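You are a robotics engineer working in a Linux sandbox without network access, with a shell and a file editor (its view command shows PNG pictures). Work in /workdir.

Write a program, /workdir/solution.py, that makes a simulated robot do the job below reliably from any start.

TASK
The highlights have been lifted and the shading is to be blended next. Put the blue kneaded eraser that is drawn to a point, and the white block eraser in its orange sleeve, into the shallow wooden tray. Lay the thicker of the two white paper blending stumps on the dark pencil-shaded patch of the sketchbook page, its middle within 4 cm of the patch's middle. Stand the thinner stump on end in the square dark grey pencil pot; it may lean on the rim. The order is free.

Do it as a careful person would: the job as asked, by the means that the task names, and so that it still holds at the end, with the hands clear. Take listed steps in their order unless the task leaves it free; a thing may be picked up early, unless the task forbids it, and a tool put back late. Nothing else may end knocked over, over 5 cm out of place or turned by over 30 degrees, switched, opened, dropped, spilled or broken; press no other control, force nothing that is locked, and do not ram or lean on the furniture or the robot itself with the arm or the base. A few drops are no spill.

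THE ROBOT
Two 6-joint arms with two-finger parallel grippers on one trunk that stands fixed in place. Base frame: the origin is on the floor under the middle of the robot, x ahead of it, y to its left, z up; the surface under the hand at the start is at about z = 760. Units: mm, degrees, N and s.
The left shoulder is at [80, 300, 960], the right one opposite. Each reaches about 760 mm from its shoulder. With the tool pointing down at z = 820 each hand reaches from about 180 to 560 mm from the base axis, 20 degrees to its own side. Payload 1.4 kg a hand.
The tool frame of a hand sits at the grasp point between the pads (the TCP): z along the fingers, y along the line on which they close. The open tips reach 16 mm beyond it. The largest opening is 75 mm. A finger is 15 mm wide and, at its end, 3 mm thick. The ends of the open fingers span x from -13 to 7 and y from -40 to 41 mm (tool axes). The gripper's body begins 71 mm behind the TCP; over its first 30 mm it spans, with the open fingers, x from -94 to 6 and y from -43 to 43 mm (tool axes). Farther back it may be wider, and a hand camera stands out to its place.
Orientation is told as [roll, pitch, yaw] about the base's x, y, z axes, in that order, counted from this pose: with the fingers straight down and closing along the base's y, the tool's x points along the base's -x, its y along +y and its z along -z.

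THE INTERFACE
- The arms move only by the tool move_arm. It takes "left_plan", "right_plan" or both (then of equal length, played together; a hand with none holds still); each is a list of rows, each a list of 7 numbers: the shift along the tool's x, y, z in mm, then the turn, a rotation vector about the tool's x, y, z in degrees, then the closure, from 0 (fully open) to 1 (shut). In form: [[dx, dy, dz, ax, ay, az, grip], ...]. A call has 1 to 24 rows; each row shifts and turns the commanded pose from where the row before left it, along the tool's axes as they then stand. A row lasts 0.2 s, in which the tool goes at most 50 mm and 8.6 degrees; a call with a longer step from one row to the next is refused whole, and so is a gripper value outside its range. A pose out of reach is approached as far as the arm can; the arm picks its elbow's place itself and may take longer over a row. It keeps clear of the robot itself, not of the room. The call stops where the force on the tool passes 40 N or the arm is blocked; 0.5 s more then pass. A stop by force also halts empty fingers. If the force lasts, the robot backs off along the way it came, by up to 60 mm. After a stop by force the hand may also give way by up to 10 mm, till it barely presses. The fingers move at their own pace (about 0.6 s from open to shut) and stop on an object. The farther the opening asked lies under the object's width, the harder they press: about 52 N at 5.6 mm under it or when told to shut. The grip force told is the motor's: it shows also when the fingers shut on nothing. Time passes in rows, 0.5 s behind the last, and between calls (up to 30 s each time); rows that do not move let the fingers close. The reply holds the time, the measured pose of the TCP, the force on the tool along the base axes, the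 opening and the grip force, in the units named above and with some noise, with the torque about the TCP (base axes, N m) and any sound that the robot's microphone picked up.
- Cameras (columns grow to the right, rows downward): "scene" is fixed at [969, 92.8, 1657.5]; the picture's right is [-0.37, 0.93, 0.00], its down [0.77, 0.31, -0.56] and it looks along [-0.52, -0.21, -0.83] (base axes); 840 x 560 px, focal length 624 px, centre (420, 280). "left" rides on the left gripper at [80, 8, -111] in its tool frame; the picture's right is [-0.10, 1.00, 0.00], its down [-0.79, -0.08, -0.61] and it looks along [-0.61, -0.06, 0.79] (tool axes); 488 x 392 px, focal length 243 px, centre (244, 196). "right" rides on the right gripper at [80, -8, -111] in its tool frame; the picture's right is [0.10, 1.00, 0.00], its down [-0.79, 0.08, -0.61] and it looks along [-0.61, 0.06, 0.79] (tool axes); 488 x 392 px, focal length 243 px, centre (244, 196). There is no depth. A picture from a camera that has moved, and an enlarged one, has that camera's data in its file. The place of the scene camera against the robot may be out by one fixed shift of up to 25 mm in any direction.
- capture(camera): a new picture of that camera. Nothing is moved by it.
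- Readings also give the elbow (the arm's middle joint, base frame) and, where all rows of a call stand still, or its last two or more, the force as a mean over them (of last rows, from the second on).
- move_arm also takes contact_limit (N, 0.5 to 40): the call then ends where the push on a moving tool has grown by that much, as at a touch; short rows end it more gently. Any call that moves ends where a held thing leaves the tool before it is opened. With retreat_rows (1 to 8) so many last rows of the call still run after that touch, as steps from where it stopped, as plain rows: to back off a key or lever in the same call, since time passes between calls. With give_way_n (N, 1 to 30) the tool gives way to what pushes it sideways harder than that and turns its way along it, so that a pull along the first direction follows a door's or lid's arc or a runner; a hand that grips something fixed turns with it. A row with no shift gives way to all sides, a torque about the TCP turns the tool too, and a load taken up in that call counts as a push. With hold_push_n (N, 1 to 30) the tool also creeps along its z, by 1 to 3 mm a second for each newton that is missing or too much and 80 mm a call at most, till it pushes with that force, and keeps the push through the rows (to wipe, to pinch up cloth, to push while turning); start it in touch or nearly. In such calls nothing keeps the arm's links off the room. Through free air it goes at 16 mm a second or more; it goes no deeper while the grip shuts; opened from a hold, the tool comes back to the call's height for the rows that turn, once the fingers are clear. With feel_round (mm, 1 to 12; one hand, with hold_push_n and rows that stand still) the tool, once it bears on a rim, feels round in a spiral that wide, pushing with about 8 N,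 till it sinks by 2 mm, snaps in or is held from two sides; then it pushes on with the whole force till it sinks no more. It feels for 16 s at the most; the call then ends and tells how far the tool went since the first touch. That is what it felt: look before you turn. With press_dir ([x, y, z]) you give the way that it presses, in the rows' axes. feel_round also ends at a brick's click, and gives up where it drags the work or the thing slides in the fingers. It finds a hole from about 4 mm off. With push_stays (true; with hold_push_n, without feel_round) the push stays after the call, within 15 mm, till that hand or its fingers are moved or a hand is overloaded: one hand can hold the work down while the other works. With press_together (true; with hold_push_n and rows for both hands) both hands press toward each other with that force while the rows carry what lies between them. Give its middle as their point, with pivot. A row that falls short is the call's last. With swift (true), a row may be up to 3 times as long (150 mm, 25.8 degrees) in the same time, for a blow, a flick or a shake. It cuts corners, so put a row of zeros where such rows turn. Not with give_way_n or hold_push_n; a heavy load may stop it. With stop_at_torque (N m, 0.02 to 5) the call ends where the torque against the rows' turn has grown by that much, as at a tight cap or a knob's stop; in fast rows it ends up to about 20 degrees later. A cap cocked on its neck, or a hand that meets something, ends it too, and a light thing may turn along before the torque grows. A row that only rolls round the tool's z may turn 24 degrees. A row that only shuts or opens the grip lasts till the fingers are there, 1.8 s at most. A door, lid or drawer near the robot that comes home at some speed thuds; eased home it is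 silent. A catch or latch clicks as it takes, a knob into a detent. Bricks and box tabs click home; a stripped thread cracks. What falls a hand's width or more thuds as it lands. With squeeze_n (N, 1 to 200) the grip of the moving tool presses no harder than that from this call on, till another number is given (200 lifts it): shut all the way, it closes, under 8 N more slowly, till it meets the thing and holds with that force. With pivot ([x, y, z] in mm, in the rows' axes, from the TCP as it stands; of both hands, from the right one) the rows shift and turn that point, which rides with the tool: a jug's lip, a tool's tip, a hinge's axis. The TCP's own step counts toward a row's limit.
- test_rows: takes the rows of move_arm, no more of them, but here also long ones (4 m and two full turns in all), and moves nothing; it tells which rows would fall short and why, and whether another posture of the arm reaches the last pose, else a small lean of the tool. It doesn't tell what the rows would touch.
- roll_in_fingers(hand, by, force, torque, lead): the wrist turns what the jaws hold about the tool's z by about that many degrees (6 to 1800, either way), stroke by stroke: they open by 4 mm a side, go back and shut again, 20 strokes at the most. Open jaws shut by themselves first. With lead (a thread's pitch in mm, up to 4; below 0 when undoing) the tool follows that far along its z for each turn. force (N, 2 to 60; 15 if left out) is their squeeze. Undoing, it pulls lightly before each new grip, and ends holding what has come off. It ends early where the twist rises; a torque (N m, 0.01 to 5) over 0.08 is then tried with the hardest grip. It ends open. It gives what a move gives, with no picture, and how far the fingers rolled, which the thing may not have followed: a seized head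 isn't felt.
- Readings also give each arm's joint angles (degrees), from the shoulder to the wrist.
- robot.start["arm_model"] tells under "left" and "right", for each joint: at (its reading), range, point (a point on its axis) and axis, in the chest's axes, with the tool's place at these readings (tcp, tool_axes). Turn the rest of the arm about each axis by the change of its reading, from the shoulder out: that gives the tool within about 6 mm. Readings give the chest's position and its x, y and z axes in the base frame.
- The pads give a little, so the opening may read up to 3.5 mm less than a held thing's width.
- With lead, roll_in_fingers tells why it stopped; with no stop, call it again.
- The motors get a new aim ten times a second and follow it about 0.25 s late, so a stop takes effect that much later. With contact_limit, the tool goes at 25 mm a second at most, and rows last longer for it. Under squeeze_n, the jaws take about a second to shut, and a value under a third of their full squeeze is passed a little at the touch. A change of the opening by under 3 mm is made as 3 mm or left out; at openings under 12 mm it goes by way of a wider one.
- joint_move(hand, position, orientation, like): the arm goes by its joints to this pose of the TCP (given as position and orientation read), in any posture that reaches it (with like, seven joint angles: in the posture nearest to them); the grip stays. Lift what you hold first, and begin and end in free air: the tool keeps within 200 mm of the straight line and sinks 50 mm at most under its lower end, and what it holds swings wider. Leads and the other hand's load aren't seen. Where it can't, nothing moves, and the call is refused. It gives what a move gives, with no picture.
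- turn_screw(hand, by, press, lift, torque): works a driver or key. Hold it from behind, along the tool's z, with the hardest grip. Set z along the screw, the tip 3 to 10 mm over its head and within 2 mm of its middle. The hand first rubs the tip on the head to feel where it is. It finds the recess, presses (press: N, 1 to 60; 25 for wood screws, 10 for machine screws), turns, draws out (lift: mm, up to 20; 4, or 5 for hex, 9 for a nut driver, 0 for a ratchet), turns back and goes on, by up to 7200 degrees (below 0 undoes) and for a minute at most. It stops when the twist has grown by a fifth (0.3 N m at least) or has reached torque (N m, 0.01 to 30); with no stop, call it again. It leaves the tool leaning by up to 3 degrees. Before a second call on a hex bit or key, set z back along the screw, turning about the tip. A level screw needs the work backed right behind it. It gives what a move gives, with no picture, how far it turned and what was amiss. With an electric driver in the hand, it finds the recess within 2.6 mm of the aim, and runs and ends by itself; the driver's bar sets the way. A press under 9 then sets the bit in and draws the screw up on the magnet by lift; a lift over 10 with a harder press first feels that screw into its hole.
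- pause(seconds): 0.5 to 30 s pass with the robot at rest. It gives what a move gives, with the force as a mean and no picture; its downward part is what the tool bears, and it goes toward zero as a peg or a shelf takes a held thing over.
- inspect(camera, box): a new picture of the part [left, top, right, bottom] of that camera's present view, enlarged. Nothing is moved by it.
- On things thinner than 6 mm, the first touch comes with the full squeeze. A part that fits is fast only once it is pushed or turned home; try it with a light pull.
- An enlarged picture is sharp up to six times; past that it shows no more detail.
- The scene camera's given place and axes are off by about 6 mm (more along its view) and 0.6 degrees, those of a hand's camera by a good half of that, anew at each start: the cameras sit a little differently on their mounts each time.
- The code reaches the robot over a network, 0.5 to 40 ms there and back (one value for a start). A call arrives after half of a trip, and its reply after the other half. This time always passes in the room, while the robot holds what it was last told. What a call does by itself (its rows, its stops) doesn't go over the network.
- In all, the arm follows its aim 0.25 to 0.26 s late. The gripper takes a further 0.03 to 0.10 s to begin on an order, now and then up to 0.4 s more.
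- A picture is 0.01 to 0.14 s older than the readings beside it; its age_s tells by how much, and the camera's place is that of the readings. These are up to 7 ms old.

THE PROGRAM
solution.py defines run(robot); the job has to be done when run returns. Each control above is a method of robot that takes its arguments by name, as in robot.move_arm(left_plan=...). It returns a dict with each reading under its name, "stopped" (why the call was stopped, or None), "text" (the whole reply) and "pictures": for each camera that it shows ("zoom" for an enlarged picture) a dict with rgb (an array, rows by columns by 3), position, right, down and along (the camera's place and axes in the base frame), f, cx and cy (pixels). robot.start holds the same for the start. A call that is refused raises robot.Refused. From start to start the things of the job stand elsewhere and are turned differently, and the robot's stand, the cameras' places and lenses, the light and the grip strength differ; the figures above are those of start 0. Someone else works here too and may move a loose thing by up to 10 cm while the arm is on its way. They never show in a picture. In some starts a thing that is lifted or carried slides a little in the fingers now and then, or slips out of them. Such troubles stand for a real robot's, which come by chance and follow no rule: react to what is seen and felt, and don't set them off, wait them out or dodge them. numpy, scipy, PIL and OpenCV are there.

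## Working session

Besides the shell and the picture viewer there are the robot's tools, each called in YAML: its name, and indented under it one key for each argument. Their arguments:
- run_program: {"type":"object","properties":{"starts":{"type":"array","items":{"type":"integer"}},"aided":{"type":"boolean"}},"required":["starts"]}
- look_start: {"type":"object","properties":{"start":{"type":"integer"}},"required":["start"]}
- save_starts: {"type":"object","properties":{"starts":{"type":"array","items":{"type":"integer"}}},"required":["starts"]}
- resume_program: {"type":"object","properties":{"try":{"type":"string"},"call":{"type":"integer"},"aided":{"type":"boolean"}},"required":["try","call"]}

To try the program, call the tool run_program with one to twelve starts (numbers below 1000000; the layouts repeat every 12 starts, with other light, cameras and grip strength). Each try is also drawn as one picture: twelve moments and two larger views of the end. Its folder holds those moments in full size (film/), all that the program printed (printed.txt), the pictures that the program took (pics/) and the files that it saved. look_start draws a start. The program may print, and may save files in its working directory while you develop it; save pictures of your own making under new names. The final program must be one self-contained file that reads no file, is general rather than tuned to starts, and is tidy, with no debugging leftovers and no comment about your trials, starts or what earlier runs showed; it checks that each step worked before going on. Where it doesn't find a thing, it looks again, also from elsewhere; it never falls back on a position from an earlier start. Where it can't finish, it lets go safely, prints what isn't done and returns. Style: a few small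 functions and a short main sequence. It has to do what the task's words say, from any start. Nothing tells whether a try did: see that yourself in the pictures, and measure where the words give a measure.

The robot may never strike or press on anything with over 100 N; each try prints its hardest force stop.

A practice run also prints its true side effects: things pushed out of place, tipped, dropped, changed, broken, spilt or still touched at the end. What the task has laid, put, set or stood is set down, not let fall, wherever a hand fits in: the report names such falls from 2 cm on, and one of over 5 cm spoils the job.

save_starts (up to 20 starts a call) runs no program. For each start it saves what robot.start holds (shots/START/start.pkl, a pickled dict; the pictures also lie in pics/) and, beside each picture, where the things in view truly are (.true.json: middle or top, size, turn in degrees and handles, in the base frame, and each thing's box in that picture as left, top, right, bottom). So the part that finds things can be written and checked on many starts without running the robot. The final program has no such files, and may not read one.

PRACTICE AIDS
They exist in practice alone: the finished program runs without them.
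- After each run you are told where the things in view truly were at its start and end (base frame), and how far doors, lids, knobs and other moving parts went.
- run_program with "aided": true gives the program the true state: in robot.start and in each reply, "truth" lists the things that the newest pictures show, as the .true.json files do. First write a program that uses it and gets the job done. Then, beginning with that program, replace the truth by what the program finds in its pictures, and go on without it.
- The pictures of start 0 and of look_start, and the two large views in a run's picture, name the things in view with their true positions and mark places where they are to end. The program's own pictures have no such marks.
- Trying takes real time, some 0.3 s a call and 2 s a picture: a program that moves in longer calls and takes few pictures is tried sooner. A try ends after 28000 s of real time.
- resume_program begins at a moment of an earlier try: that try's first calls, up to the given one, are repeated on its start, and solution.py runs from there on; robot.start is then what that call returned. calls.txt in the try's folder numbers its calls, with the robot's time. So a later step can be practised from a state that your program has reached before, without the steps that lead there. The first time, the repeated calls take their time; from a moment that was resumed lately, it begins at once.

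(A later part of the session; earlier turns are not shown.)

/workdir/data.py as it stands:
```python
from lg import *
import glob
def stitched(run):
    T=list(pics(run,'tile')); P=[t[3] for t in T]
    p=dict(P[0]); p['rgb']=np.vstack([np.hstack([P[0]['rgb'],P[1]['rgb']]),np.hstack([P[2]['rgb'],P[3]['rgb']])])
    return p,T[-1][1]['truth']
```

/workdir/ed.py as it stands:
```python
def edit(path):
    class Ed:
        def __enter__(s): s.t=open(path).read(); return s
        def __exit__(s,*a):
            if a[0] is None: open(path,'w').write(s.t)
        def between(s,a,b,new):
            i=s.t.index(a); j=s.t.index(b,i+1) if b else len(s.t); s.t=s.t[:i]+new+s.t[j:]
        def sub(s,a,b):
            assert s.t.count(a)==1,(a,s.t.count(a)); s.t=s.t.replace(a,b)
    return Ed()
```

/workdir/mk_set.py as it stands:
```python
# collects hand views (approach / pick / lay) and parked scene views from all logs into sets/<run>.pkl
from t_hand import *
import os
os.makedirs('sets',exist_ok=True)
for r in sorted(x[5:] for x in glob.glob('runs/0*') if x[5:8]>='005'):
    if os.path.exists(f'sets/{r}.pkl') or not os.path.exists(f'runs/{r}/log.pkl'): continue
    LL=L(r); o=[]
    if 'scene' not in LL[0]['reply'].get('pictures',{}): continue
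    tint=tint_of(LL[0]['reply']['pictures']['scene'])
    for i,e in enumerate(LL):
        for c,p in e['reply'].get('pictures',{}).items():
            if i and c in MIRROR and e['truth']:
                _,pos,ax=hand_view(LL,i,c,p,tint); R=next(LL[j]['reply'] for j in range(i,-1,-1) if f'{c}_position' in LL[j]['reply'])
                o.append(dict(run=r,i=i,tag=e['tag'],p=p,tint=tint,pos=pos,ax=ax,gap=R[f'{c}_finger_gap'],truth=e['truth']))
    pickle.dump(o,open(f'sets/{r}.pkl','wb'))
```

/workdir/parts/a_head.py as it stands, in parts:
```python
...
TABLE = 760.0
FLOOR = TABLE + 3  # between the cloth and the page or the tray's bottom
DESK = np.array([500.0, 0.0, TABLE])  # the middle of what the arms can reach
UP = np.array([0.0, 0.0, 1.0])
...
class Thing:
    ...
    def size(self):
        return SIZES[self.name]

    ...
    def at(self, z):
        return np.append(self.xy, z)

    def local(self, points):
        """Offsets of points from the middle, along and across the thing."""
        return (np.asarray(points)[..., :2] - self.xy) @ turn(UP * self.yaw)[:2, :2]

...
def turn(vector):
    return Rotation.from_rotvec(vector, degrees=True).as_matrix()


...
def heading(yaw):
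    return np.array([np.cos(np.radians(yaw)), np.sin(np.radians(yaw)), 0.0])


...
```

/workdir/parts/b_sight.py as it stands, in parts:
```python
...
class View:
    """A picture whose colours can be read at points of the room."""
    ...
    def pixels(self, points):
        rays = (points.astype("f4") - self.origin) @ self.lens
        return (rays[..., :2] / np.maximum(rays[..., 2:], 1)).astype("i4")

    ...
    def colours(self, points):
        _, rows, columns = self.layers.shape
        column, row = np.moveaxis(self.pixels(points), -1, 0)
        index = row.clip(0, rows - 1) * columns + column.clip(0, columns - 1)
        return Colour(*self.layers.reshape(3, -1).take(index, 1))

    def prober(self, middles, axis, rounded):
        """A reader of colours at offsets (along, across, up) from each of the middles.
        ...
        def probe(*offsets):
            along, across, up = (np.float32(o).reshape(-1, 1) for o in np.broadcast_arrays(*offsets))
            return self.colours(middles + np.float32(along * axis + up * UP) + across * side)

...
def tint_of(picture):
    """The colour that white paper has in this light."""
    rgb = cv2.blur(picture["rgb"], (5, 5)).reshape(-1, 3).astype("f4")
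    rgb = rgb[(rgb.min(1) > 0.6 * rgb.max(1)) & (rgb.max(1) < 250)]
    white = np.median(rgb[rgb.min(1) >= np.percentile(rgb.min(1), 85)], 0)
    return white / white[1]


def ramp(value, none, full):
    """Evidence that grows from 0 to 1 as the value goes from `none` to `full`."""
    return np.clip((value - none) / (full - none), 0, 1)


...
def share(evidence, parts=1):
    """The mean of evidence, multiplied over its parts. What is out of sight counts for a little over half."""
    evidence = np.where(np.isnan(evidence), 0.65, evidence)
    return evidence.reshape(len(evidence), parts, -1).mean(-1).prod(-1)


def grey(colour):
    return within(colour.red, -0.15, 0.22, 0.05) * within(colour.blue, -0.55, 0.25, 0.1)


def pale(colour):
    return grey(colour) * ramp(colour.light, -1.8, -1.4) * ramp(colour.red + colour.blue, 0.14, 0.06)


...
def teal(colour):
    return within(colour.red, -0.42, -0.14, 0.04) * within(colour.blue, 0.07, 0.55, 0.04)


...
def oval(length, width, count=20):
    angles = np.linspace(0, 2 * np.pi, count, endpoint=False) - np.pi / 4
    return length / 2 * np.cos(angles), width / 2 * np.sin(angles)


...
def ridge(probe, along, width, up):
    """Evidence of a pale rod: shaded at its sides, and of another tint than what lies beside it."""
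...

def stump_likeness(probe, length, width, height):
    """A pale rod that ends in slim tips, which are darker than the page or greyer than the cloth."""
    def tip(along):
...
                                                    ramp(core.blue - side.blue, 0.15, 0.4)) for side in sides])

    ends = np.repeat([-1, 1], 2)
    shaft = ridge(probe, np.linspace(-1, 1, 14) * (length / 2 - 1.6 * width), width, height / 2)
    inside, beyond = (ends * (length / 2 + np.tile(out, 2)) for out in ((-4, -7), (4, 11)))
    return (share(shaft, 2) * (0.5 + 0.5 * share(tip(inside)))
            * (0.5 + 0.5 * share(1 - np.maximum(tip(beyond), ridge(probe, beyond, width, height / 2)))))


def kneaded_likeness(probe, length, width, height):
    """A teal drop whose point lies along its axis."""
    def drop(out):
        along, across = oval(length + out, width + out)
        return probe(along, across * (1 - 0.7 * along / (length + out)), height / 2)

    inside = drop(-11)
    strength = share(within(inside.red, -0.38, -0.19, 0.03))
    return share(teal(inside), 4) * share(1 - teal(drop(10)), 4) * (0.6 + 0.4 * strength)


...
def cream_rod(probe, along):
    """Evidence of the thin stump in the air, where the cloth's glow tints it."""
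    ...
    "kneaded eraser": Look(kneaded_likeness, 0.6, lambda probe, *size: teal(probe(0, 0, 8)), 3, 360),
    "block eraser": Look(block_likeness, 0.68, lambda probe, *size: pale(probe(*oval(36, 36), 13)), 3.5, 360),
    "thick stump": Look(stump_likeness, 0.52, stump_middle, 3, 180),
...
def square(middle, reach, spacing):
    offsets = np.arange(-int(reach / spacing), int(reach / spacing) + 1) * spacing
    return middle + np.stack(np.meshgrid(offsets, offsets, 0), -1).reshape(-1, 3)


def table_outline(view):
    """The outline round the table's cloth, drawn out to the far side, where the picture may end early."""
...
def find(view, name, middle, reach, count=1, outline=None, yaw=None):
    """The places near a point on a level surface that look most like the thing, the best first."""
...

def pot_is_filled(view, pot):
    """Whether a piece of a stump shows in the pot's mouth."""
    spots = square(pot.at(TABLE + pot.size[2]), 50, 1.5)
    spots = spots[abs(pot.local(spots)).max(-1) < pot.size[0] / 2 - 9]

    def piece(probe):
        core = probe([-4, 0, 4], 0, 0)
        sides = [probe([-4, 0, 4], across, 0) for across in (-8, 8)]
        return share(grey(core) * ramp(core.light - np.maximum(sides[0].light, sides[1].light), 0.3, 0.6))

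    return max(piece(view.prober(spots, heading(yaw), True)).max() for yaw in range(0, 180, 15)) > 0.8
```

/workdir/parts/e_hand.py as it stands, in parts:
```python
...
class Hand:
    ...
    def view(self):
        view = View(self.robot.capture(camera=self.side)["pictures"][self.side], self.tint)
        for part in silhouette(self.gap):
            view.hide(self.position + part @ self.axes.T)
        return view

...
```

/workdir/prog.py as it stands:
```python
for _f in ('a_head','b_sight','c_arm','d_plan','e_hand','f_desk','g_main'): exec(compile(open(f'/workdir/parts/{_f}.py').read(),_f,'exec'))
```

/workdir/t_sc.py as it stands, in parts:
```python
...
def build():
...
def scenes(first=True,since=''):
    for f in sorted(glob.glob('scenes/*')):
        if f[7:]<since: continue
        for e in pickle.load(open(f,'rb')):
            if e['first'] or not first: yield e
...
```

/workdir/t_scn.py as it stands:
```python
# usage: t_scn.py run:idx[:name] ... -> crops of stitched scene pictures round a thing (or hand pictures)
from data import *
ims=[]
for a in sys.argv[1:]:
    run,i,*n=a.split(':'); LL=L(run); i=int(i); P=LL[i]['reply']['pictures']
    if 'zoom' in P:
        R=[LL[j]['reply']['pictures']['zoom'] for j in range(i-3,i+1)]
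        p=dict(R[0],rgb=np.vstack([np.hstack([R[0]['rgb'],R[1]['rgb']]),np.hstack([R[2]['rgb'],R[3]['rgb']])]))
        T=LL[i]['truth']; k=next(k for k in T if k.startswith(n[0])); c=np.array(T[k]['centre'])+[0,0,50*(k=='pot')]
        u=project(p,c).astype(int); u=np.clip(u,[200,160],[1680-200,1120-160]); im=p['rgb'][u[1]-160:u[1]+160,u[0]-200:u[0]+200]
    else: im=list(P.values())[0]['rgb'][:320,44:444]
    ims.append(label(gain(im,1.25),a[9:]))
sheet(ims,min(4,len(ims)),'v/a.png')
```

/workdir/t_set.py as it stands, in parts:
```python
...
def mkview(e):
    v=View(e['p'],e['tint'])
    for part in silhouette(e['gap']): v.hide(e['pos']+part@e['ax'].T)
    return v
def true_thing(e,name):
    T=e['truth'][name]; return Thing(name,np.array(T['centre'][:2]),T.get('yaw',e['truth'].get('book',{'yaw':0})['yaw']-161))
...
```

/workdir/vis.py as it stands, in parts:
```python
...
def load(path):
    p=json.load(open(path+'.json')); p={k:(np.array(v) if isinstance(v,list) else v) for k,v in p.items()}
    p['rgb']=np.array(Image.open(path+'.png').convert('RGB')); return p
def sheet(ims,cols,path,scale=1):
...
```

View /workdir/v/a.png

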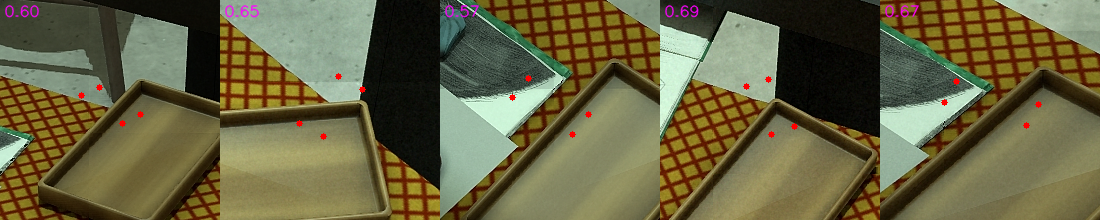

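```bash
cd /workdir && python t_scn.py 015_start35:6:knead 015_start35:15 015_start35:114 015_start35:166:pot 015_start35:173:pot 015_start35:363:pot 015_start40:6:thin 015_start40:422:pot
```

```text
(no output)
```

View /workdir/v/a.png

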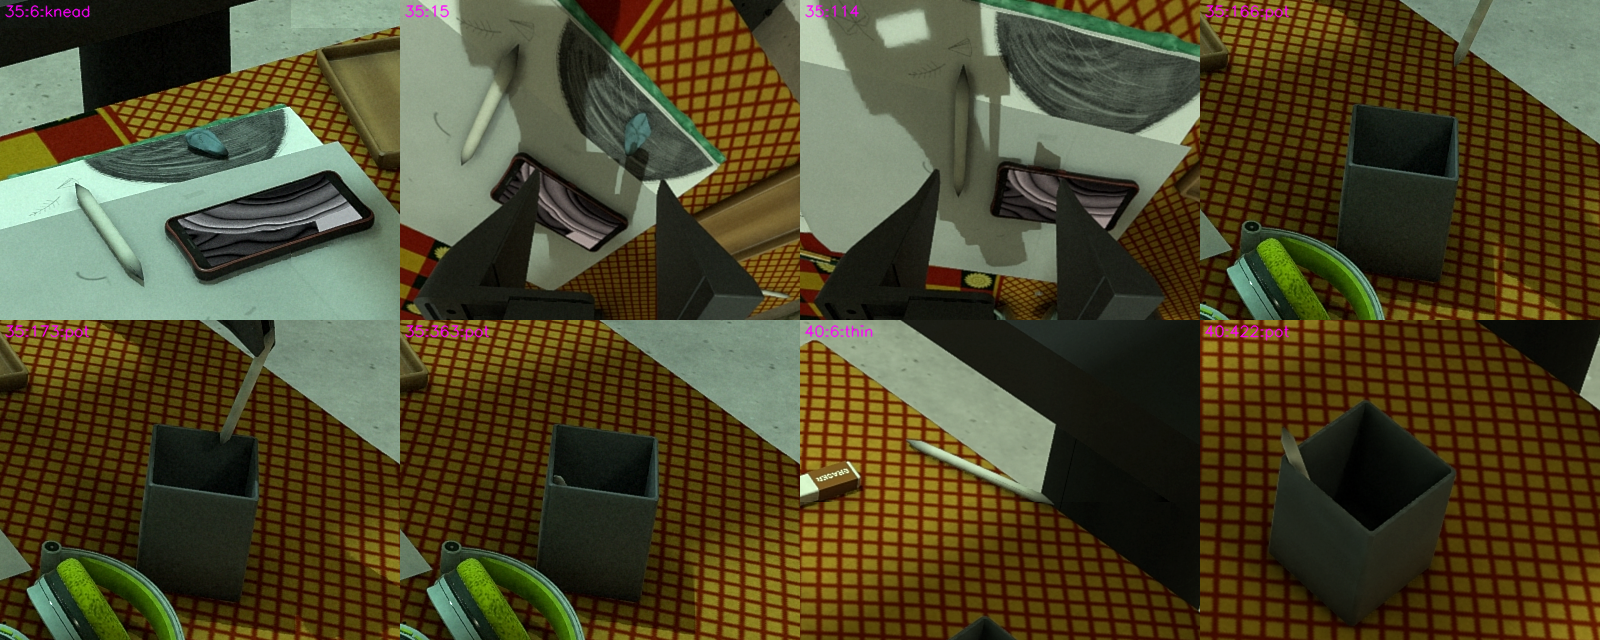

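```bash
cd /workdir && python mk_set.py && python -c "
from t_sc import *; build()" && cat > t_tmp.py <<'E'
from t_sc import *
np.set_printoptions(precision=2,suppress=True,linewidth=170)
print('run tint | kneaded score light red blue | page(thin paper) | thick core')
for e in scenes():
    v=View(e['p'],e['tint']); t=true_thing(e,'thick stump'); s=find(v,t.name,t.at(FLOOR),60,1,yaw=t.yaw)[0]; off=s.xy-t.xy
    k=true_thing(e,'kneaded eraser'); k.xy=k.xy+off; F=find(v,k.name,k.at(FLOOR),12); kk=F[0] if F else k
    m=lambda c: np.array([np.nanmedian(x) for x in c])
    print(e['run'].split('start')[1],e['tint'][[0,2]],f'{kk.score:.2f}',m(v.prober(kk.at(FLOOR)[None],kk.axis,False)(*oval(20,9),8)),m(v.prober(s.at(FLOOR)[None],s.axis,True)(np.linspace(-40,20,9),22,0)),m(v.prober(s.at(FLOOR)[None],s.axis,True)(np.linspace(-40,40,9),0,6)))
E
python t_tmp.py
```

```text
run tint | kneaded score light red blue | page(thin paper) | thick core
120 [0.83 0.89] 0.87 [-0.14 -0.27  0.34] [ 0.07 -0.01  0.  ] [ 0.13  0.02 -0.06]
121 [0.84 0.88] 1.00 [-0.19 -0.29  0.37] [ 0.02 -0.02  0.02] [ 0.14  0.01 -0.04]
122 [0.86 0.89] 0.97 [-0.23 -0.28  0.35] [-0.02 -0.02  0.  ] [ 0.06  0.   -0.06]
123 [0.83 0.92] 1.00 [-0.35 -0.28  0.34] [-0.14 -0.01 -0.01] [-0.06  0.01 -0.07]
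124 [0.85 0.88] 1.00 [-0.59 -0.27  0.3 ] [-0.22 -0.   -0.  ] [-0.11  0.03 -0.07]
125 [0.84 0.89] 1.00 [-0.35 -0.29  0.35] [-0.12 -0.01 -0.01] [-0.    0.   -0.07]
126 [0.82 0.9 ] 1.00 [-0.22 -0.31  0.37] [ 0.02 -0.01  0.01] [ 0.13  0.01 -0.05]
127 [0.84 0.88] 0.91 [-0.26 -0.29  0.37] [ 0.02 -0.    0.01] [ 0.15  0.01 -0.05]
128 [0.8  0.91] 1.00 [-0.3  -0.29  0.36] [-0.01 -0.01  0.  ] [ 0.13  0.02 -0.06]
129 [0.83 0.86] 1.00 [-0.95 -0.27  0.21] [ 0.09 -0.01  0.02] [ 0.18  0.03 -0.06]
130 [0.82 0.89] 0.92 [-0.22 -0.29  0.36] [0. 0. 0.] [ 0.15  0.02 -0.05]
131 [0.85 0.87] 1.00 [-0.22 -0.28  0.35] [ 0.02  0.   -0.  ] [ 0.14  0.02 -0.06]
20 [0.84 0.89] 0.91 [-0.24 -0.3   0.37] [ 0.03 -0.    0.02] [ 0.17  0.01 -0.04]
21 [0.87 0.87] 1.00 [-0.83 -0.21  0.17] [ 0.08 -0.02  0.03] [ 0.21  0.01 -0.05]
22 [0.82 0.9 ] 1.00 [-0.21 -0.29  0.36] [ 0.03  0.01 -0.  ] [ 0.14  0.02 -0.06]
23 [0.84 0.9 ] 0.84 [-0.25 -0.3   0.37] [ 0.02 -0.    0.01] [ 0.15  0.01 -0.05]
24 [0.81 0.9 ] 1.00 [-0.27 -0.3   0.37] [ 0.   -0.01  0.01] [ 0.13  0.02 -0.05]
25 [0.82 0.9 ] 1.00 [-0.24 -0.3   0.37] [ 0.01 -0.01  0.  ] [ 0.16  0.01 -0.05]
26 [0.85 0.87] 0.99 [-0.23 -0.28  0.35] [-0.03 -0.02  0.01] [ 0.04  0.   -0.05]
27 [0.84 0.89] 0.98 [-0.27 -0.29  0.35] [-0.01 -0.01 -0.  ] [ 0.13  0.01 -0.06]
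28 [0.84 0.88] 1.00 [-0.68 -0.27  0.31] [-0.2   0.   -0.01] [-0.12  0.02 -0.07]
29 [0.86 0.89] 1.00 [-0.18 -0.29  0.36] [-0.03 -0.02  0.01] [ 0.04  0.   -0.06]
35 [0.8  0.89] 0.50 [-0.3  -0.28  0.35] [-0.   -0.01  0.01] [ 0.14  0.01 -0.05]
38 [0.85 0.85] 0.90 [-0.28 -0.29  0.36] [-0.04 -0.02  0.01] [-0.02 -0.   -0.06]
40 [0.85 0.88] 1.00 [-0.44 -0.27  0.31] [-0.05 -0.01 -0.01] [-0.01  0.02 -0.08]
41 [0.86 0.88] 1.00 [-0.27 -0.28  0.35] [-0.06 -0.02  0.  ] [ 0.06  0.01 -0.06]
```

```bash
cd /workdir && cat > t_tmp.py <<'E'
from t_sc import *
np.set_printoptions(precision=2,suppress=True,linewidth=170)
for f in sorted(glob.glob('sets/01*')):
    E=pickle.load(open(f,'rb')); r=E[0]['run']; S=L(r)[0]['reply']['pictures']; t=E[0]['tint']
    rel=lambda p: np.log(tint_of(p)/t)[[0,2]]
    def fing(p):
        x=p['rgb'].astype(float); m=x[300:380,170:320].reshape(-1,3).mean(0); return np.log(m/m[1]/t)[[0,2]]
    pg=[e for e in E if e['tag'].endswith('approach/check/view:thick stump')]
    print(r[-2:],'right start',rel(S['right']),'page',rel(pg[0]['p']),'body',fing(S['right']),fing(pg[0]['p']),'| left start',rel(S['left']),'body',fing(S['left']))
E
python t_tmp.py
```

```text
20 right start [ 0.01 -0.01] page [ 0.01 -0.02] body [ 0.09 -0.27] [ 0.01 -0.19] | left start [ 0.16 -0.09] body [ 0.23 -0.33]
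21 right start [-0.06  0.03] page [-0.06  0.05] body [-0.05 -0.23] [-0.04 -0.15] | left start [ 0.07 -0.06] body [-0.01 -0.1 ]
22 right start [0.02 0.  ] page [0.03 0.01] body [ 0.05 -0.15] [ 0.02 -0.12] | left start [ 0.12 -0.07] body [ 0.08 -0.17]
23 right start [-0.05  0.03] page [-0.06  0.03] body [-0.15 -0.09] [-0.14 -0.06] | left start [ 0.05 -0.06] body [ 0.05 -0.22]
24 right start [ 0.03 -0.03] page [ 0.02 -0.04] body [ 0.13 -0.35] [ 0.19 -0.45] | left start [ 0.13 -0.08] body [ 0.17 -0.28]
25 right start [-0.01 -0.03] page [-0.   -0.03] body [-0.06 -0.19] [ 0.04 -0.42] | left start [ 0.17 -0.13] body [ 0.23 -0.35]
26 right start [-0.02  0.02] page [-0.03  0.02] body [ 0.03 -0.3 ] [ 0.04 -0.26] | left start [ 0.06 -0.05] body [ 0.16 -0.36]
27 right start [ 0.02 -0.01] page [ 0.02 -0.02] body [ 0.13 -0.29] [ 0.01 -0.24] | left start [ 0.1  -0.07] body [ 0.03 -0.17]
28 right start [-0.02  0.01] page [-0.02  0.01] body [-0.03 -0.06] [ 0.03 -0.19] | left start [0.03 0.02] body [ 0.11 -0.16]
29 right start [-0.02  0.02] page [-0.03  0.01] body [-0.04 -0.18] [ 0.02 -0.17] | left start [ 0.03 -0.03] body [ 0.02 -0.15]
35 right start [ 0.13 -0.04] page [ 0.12 -0.05] body [ 0.31 -0.35] [ 0.19 -0.31] | left start [ 0.12 -0.07] body [ 0.13 -0.28]
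38 right start [-0.03  0.06] page [-0.03  0.06] body [ 0.1  -0.28] [ 0.14 -0.23] | left start [ 0.07 -0.02] body [ 0.01 -0.11]
40 right start [-0.03  0.  ] page [-0.02  0.01] body [-0.04 -0.07] [ 0.04 -0.2 ] | left start [ 0.03 -0.09] body [ 0.06 -0.13]
41 right start [-0.05  0.03] page [-0.05  0.03] body [ 0.01 -0.23] [ 0.11 -0.27] | left start [ 0.03 -0.04] body [ 0.03 -0.16]
```

```bash
cd /workdir && python - <<'E'
from ed import edit
with edit('parts/b_sight.py') as e:
    e.sub('''def ramp(value''','''def matched_tint(picture, scene, tint):
    """The colour of white in another camera, from the grey things that it shows as well as the scene camera."""
    points = square(DESK, 600, 6)
    own, known = View(picture, tint).colours(points), View(scene, tint).colours(points)
    both = np.all([(abs(c.red) < 0.3) & (abs(c.blue) < 0.5) & (c.light > -1.3) for c in (own, known)], 0)
    if both.sum() < 50:
        return tint
    red, blue = np.median((own.red - known.red)[both]), np.median((own.blue - known.blue)[both])
    return tint * np.exp([red, 0, red + blue])


def ramp(value''')
E
cat > t_tmp.py <<'E'
from t_sc import *
np.set_printoptions(precision=2,suppress=True,linewidth=170)
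for f in sorted(glob.glob('sets/01*')):
    E=pickle.load(open(f,'rb')); r=E[0]['run']; S=L(r)[0]['reply']['pictures']; t=E[0]['tint']
    rel=lambda x: np.log(x/t)[[0,2]]
    pg=[e for e in E if e['tag'].endswith('approach/check/view:thick stump')]
    ends=[]
    for e in E:
        if 'pick' in e['tag'] and e['tag'].endswith('block eraser') and e['pos'][1]>0:
            v=mkview(e); F=find(v,'block eraser',np.append(e['pos'][:2],FLOOR),40)
            if F: c=v.prober(F[0].at(FLOOR)[None],F[0].axis,False)(np.tile([14,23],3),np.repeat([-5,0,5],2),13); ends.append([np.nanmedian(c.red),np.nanmedian(c.red+c.blue)])
    print(r[-2:],'right',rel(matched_tint(S['right'],S['scene'],t)),'page',rel(tint_of(pg[0]['p'])),'| left',rel(matched_tint(S['left'],S['scene'],t)),'block end',np.array(ends[:1]))
for e in scenes(since='015'):
    v=View(e['p'],e['tint'])
    if e['run'].endswith('35'):
        k=find(v,'kneaded eraser',true_thing(e,'kneaded eraser').at(FLOOR),45)[0]; pr=v.prober(k.at(FLOOR)[None],k.axis,False)
        for out in (-11,10):
            a,c=oval(46+out,25+out); C=pr(a,c*(1-0.7*a/(46+out)),8.5); print(out,teal(C),C.red,C.blue,sep='\n')
    if e['run'].endswith('40'):
        t=true_thing(e,'thin stump'); print(find(v,t.name,t.at(FLOOR),45),find(v,t.name,t.at(FLOOR),45,outline=table_outline(v)))
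        s=find(v,t.name,t.at(FLOOR),45)[0]; print(table_outline(v).find_simplex(s.xy),table_outline(v).points.round())
E
python t_tmp.py
```

```text
20 right [ 0.02 -0.02] page [ 0.01 -0.02] | left [ 0.17 -0.09] block end [[ 0.14 -0.23]]
21 right [-0.06  0.02] page [-0.06  0.05] | left [ 0.03 -0.02] block end [[ 0.05 -0.19]]
22 right [ 0.02 -0.  ] page [0.03 0.01] | left [ 0.08 -0.06] block end [[ 0.07 -0.07]]
23 right [-0.05  0.02] page [-0.06  0.03] | left [ 0.03 -0.06] block end []
24 right [ 0.02 -0.04] page [ 0.02 -0.04] | left [ 0.1  -0.05] block end [[ 0.11 -0.21]]
25 right [-0.01 -0.03] page [-0.   -0.03] | left [ 0.14 -0.08] block end [[ 0.11 -0.11]]
26 right [-0.02  0.01] page [-0.03  0.02] | left [ 0.03 -0.01] block end [[-0.   -0.04]]
27 right [ 0.02 -0.01] page [ 0.02 -0.02] | left [ 0.09 -0.07] block end [[ 0.06 -0.18]]
28 right [-0.02  0.01] page [-0.02  0.01] | left [0.02 0.02] block end []
29 right [-0.02  0.02] page [-0.03  0.01] | left [-0.01  0.01] block end [[ 0.01 -0.16]]
35 right [ 0.12 -0.04] page [ 0.12 -0.05] | left [ 0.09 -0.05] block end [[ 0.05 -0.06]]
38 right [-0.03  0.05] page [-0.03  0.06] | left [ 0.08 -0.08] block end [[ 0.   -0.01]]
40 right [-0.03  0.01] page [-0.02  0.01] | left [0.01 0.02] block end []
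41 right [-0.05  0.03] page [-0.05  0.03] | left [-0.01  0.  ] block end [[ 0.02 -0.17]]
-11
[[1. 1. 1. 1. 1. 1. 1. 1. 1. 1. 1. 1. 1. 1. 1. 1. 1. 1. 1. 1.]]
[[-0.3  -0.33 -0.33 -0.31 -0.31 -0.31 -0.28 -0.29 -0.28 -0.25 -0.34 -0.3  -0.34 -0.26 -0.26 -0.28 -0.3  -0.29 -0.3  -0.28]]
[[0.35 0.38 0.38 0.37 0.37 0.38 0.35 0.36 0.35 0.32 0.36 0.32 0.39 0.33 0.35 0.36 0.38 0.35 0.38 0.36]]
10
[[0.37 0.   0.   0.   0.   0.91 0.17 0.   0.   0.   0.   0.   0.53 0.   0.42 0.   0.   0.   0.   1.  ]]
[[-0.43  0.22  0.94  0.45  0.03 -0.39 -0.11 -0.08 -0.07 -0.01 -0.03 -0.04 -0.14 -0.47 -0.13 -0.03 -0.05 -0.04 -0.09 -0.2 ]]
[[ 0.31 -0.78 -2.2  -1.3  -0.68  0.23  0.14  0.07  0.05  0.02  0.03  0.03  0.11  0.37  0.11  0.05  0.04  0.04  0.09  0.23]]
[Thing(name='thin stump', xy=array([234.25, -46.88]), yaw=np.float64(104.6), score=np.float32(0.4816689), floor=np.float64(763.0))] [Thing(name='thin stump', xy=array([234.25, -46.88]), yaw=np.float64(104.6), score=np.float32(0.4816689), floor=np.float64(763.0))]
7 [[1452. -100.]
 [1448.  -96.]
 [1060.  240.]
 [ 792.  472.]
 [ 764.  496.]
 [ 752.  504.]
 [ 308.  504.]
 [ 300.  500.]
 [ 240.  468.]
 [ 220.  456.]
 [ 212.  448.]
 [ 204.  168.]
 [ 204. -244.]
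 [ 208. -248.]
 [ 304. -252.]
 [ 908. -272.]
 [1356. -272.]
 [1408. -260.]
 [1412. -256.]
 [1420. -240.]
 [1448. -160.]
 [1452. -148.]]
```

```bash
cd /workdir && cat > t_tmp.py <<'E'
from t_sc import *
np.set_printoptions(precision=2,suppress=True,linewidth=170)
ims=[]
for e in scenes():
    if e['run'].split('start')[1] in('40','121','28'):
        v=View(e['p'],e['tint']); t=true_thing(e,'thin stump'); s=find(v,t.name,t.at(FLOOR),45)[0]; pr=v.prober(s.at(FLOOR)[None],s.axis,True)
        al=np.linspace(-1,1,14)*(65-12.8); print(e['run'],s.score,ridge(pr,al,8,4)[0]); c=pr(al,0,4)
        if e['run'].endswith('40'): print(' pale',pale(c)[0]); print(' rim',pr(al,5,4).light[0]-c.light[0],pr(al,-5,4).light[0]-c.light[0],'flank',grey(pr(al,2,4))[0],grey(pr(al,-2,4))[0],'tint',(c.blue-pr(al,7.5,4).blue)[0],(c.blue-pr(al,-7.5,4).blue)[0],sep='\n')
        u=v.pixels(s.at(767.)[None])[0]; im=e['p']['rgb'].copy()
        for q in v.pixels(np.array([s.at(767.)+k*65*s.axis for k in(-1,1)])): cv2.circle(im,tuple(map(int,q)),2,(255,0,255),-1)
        ims.append(cv2.resize(im[u[1]-60:u[1]+60,u[0]-100:u[0]+100],None,fx=2,fy=2))
sheet(ims,3,'v/a.png')
E
python t_tmp.py
```

```text
009_start121 0.6644541 [1.   1.   1.   1.   1.   1.   1.   0.7  0.74 0.8  0.82 0.7  0.71 0.39]
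011_start28 0.7998228 [1.   1.   1.   1.   1.   1.   1.   1.   1.   1.   1.   1.   1.   0.71]
015_start40 0.4816689 [0.   1.   1.   1.   1.   1.   1.   1.   1.   1.   1.   0.85 0.7  0.  ]
 pale [0. 1. 1. 1. 1. 1. 1. 1. 1. 1. 1. 1. 1. 1.]
 rim
[ 1.04 -0.94 -1.29 -0.7  -0.81 -1.08 -1.63 -0.99 -1.82 -1.16 -1.63 -0.8  -0.17  0.09]
[ 0.04 -1.29 -2.63 -2.01 -1.91 -1.82 -2.68 -2.02 -1.96 -2.3  -2.52 -2.03 -2.09 -2.33]
flank
[0. 1. 1. 1. 1. 1. 1. 1. 1. 1. 1. 1. 1. 1.]
[0. 1. 1. 1. 1. 1. 1. 1. 1. 1. 1. 1. 1. 1.]
tint
[-0.88  1.36  1.44  2.33  1.53  1.3   1.78  2.19  1.94  1.21  0.59  0.03 -0.02 -0.02]
[-0.33  1.95  1.47  1.31  1.27  2.32  1.33  1.44  1.36  2.25  1.35  2.2   1.43  2.43]
```

View /workdir/v/a.png

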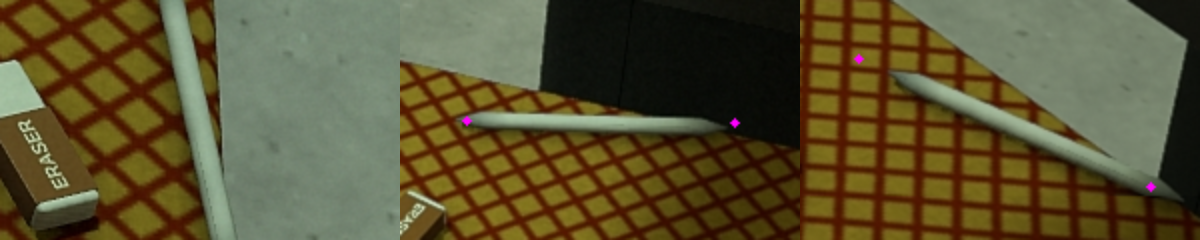

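```bash
cd /workdir; python - <<'E'
from ed import edit
with edit('parts/b_sight.py') as e:
    e.between("def stump_likeness","def kneaded_likeness",'''def stump_likeness(probe, length, width, height):
    """A pale rod that ends in slim, darker tips."""
    def slim(along):
        core, sides = probe(along, 0, height / 2), [probe(along, across, height / 2) for across in (-8, 8)]
        return grey(core) * np.minimum(*[np.maximum(ramp(side.light - core.light, 0.02, 0.12),
                                                    ramp(core.blue - side.blue, 0.15, 0.4)) for side in sides])

    ends = np.repeat([-1, 1], 2)
    shaft = ridge(probe, np.linspace(-1, 1, 14) * (length / 2 - 1.6 * width), width, height / 2)
    neck, tip, beyond = (ends * (length / 2 + np.tile(out, 2)) for out in ((-24, -30), (-4, -7), (4, 11)))
    necks, tips = probe(neck, 0, height / 2), probe(tip, 0, height / 2)
    darker = 0.6 * grey(tips) * ramp(necks.light - tips.light, 0.05, 0.3)
    return (share(shaft, 2) * (0.5 + 0.5 * share(np.maximum(slim(tip), darker)))
            * (0.5 + 0.5 * share(1 - np.maximum(slim(beyond), ridge(probe, beyond, width, height / 2)))))


''')
    e.sub("share(1 - teal(drop(10)), 4)","share(1 - teal(drop(13)), 2)")
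    e.between("def pot_is_filled",None,'''def pot_is_filled(view, pot):
    """Whether a piece of a stump shows in the pot's mouth or over its rim."""
    def in_mouth(probe):
        core, sides = probe([-4, 0, 4], 0, 0), [probe([-4, 0, 4], across, 0) for across in (-8, 8)]
        return share(grey(core) * ramp(core.light - np.maximum(sides[0].light, sides[1].light), 0.3, 0.6))

    def over_rim(probe):
        along = np.linspace(2, 20, 7)
        return share(cream_rod(probe, along) * ramp(probe(along, 0, 0).light, -2.6, -2.2))

    spots = square(pot.at(TABLE + pot.size[2]), 55, 1.5)
    inset = pot.size[0] / 2 - abs(pot.local(spots)).max(-1)
    leans = [turn(heading(yaw) * 18) @ UP for yaw in range(0, 360, 30)]
    return (max(in_mouth(view.prober(spots[inset > 9], heading(yaw), True)).max() for yaw in range(0, 180, 15)) > 0.8
            or max(over_rim(view.prober(spots[(inset > 2) & (inset < 12)], lean, True)).max() for lean in leans) > 0.8)


''')
E
cat > t_pot.py <<'E'
from t_sc import *
import prog,inspect
src=open('parts/b_sight.py').read(); src=src[src.index('def pot_is_filled'):].replace('> 0.8\n            or',',\n').replace('> 0.8)',')').replace('pot_is_filled','pot_scores'); exec(src)
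o={0:[],1:[]}
for e in scenes(False):
    if 'thin stump' not in e['truth'] or 'pot' not in e['truth']: continue
    full=e['truth']['thin stump']['centre'][2]>790
    if not full and not e['first']: continue
    v=View(e['p'],e['tint']); pot=find(v,'pot',true_thing(e,'pot').at(FLOOR),70)[0]
    a,b=pot_scores(v,pot); o[full].append(f"{e['run'].split('start')[1]}:{a:.1f},{b:.2f}")
print('empty',*o[0]); print('full',*o[1])
E
python t_pot.py > o1 & python t_sc.py thick thin knead > o2; wait; cat o1 o2
```

```text
empty 120:0.3,0.26 121:0.3,0.23 122:0.6,0.71 123:0.3,0.38 124:0.3,0.78 125:0.3,0.48 126:0.0,0.25 127:0.5,0.56 128:0.3,1.00 129:0.7,0.93 130:0.3,0.23 131:0.3,0.15 20:0.3,0.28 21:0.3,1.00 22:0.2,0.34 23:0.3,0.15 24:0.2,0.48 25:0.2,0.36 26:0.9,0.59 27:1.0,0.97 28:0.3,0.29 29:0.5,0.28 35:0.3,0.20 38:0.2,0.29 40:0.0,0.39 41:0.3,0.47
full 20:1.0,1.00 22:1.0,1.00 23:1.0,1.00 24:1.0,1.00 25:1.0,1.00 26:1.0,1.00 27:1.0,1.00 28:0.2,0.27 28:0.2,0.27 29:1.0,1.00 35:0.3,0.39 38:1.0,1.00 40:0.8,1.00 41:1.0,1.00
thick stump
26 true low: 0.65(38/6) 0.67(120/7) 0.71(29/6) 0.75(35/6) 0.77(23/6) 0.77(122/7) 0.77(22/6) 0.80(131/7) 0.81(28/6) 0.82(40/6) | med 0.83
   false high: 0.50(131/7) 0.44(121/7) 0.42(29/6) 0.42(35/6) 0.41(23/6) 0.40(22/6) 0.40(38/6) | med 0.37
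thin stump
26 true low: 0.51(40/6) 0.66(121/7) 0.90(28/6) 0.92(124/7) 0.94(25/6) 0.99(128/7) 1.00(120/7) 1.00(122/7) 1.00(123/7) 1.00(125/7) | med 1.0
   false high: 0.47(26/6) 0.46(38/6) 0.45(131/7) 0.44(121/7) 0.43(25/6) 0.43(129/7) 0.43(24/6) | med 0.42
kneaded eraser
26 true low: 0.87(35/6) 0.99(21/6) 1.00(29/6) 1.00(120/7) 1.00(121/7) 1.00(122/7) 1.00(123/7) 1.00(124/7) 1.00(125/7) 1.00(126/7) | med 1.0
   false high: 0.78(24/6) 0.73(28/6) 0.73(127/7) 0.66(40/6) 0.65(35/6) 0.63(20/6) 0.63(23/6) | med 0.49
```

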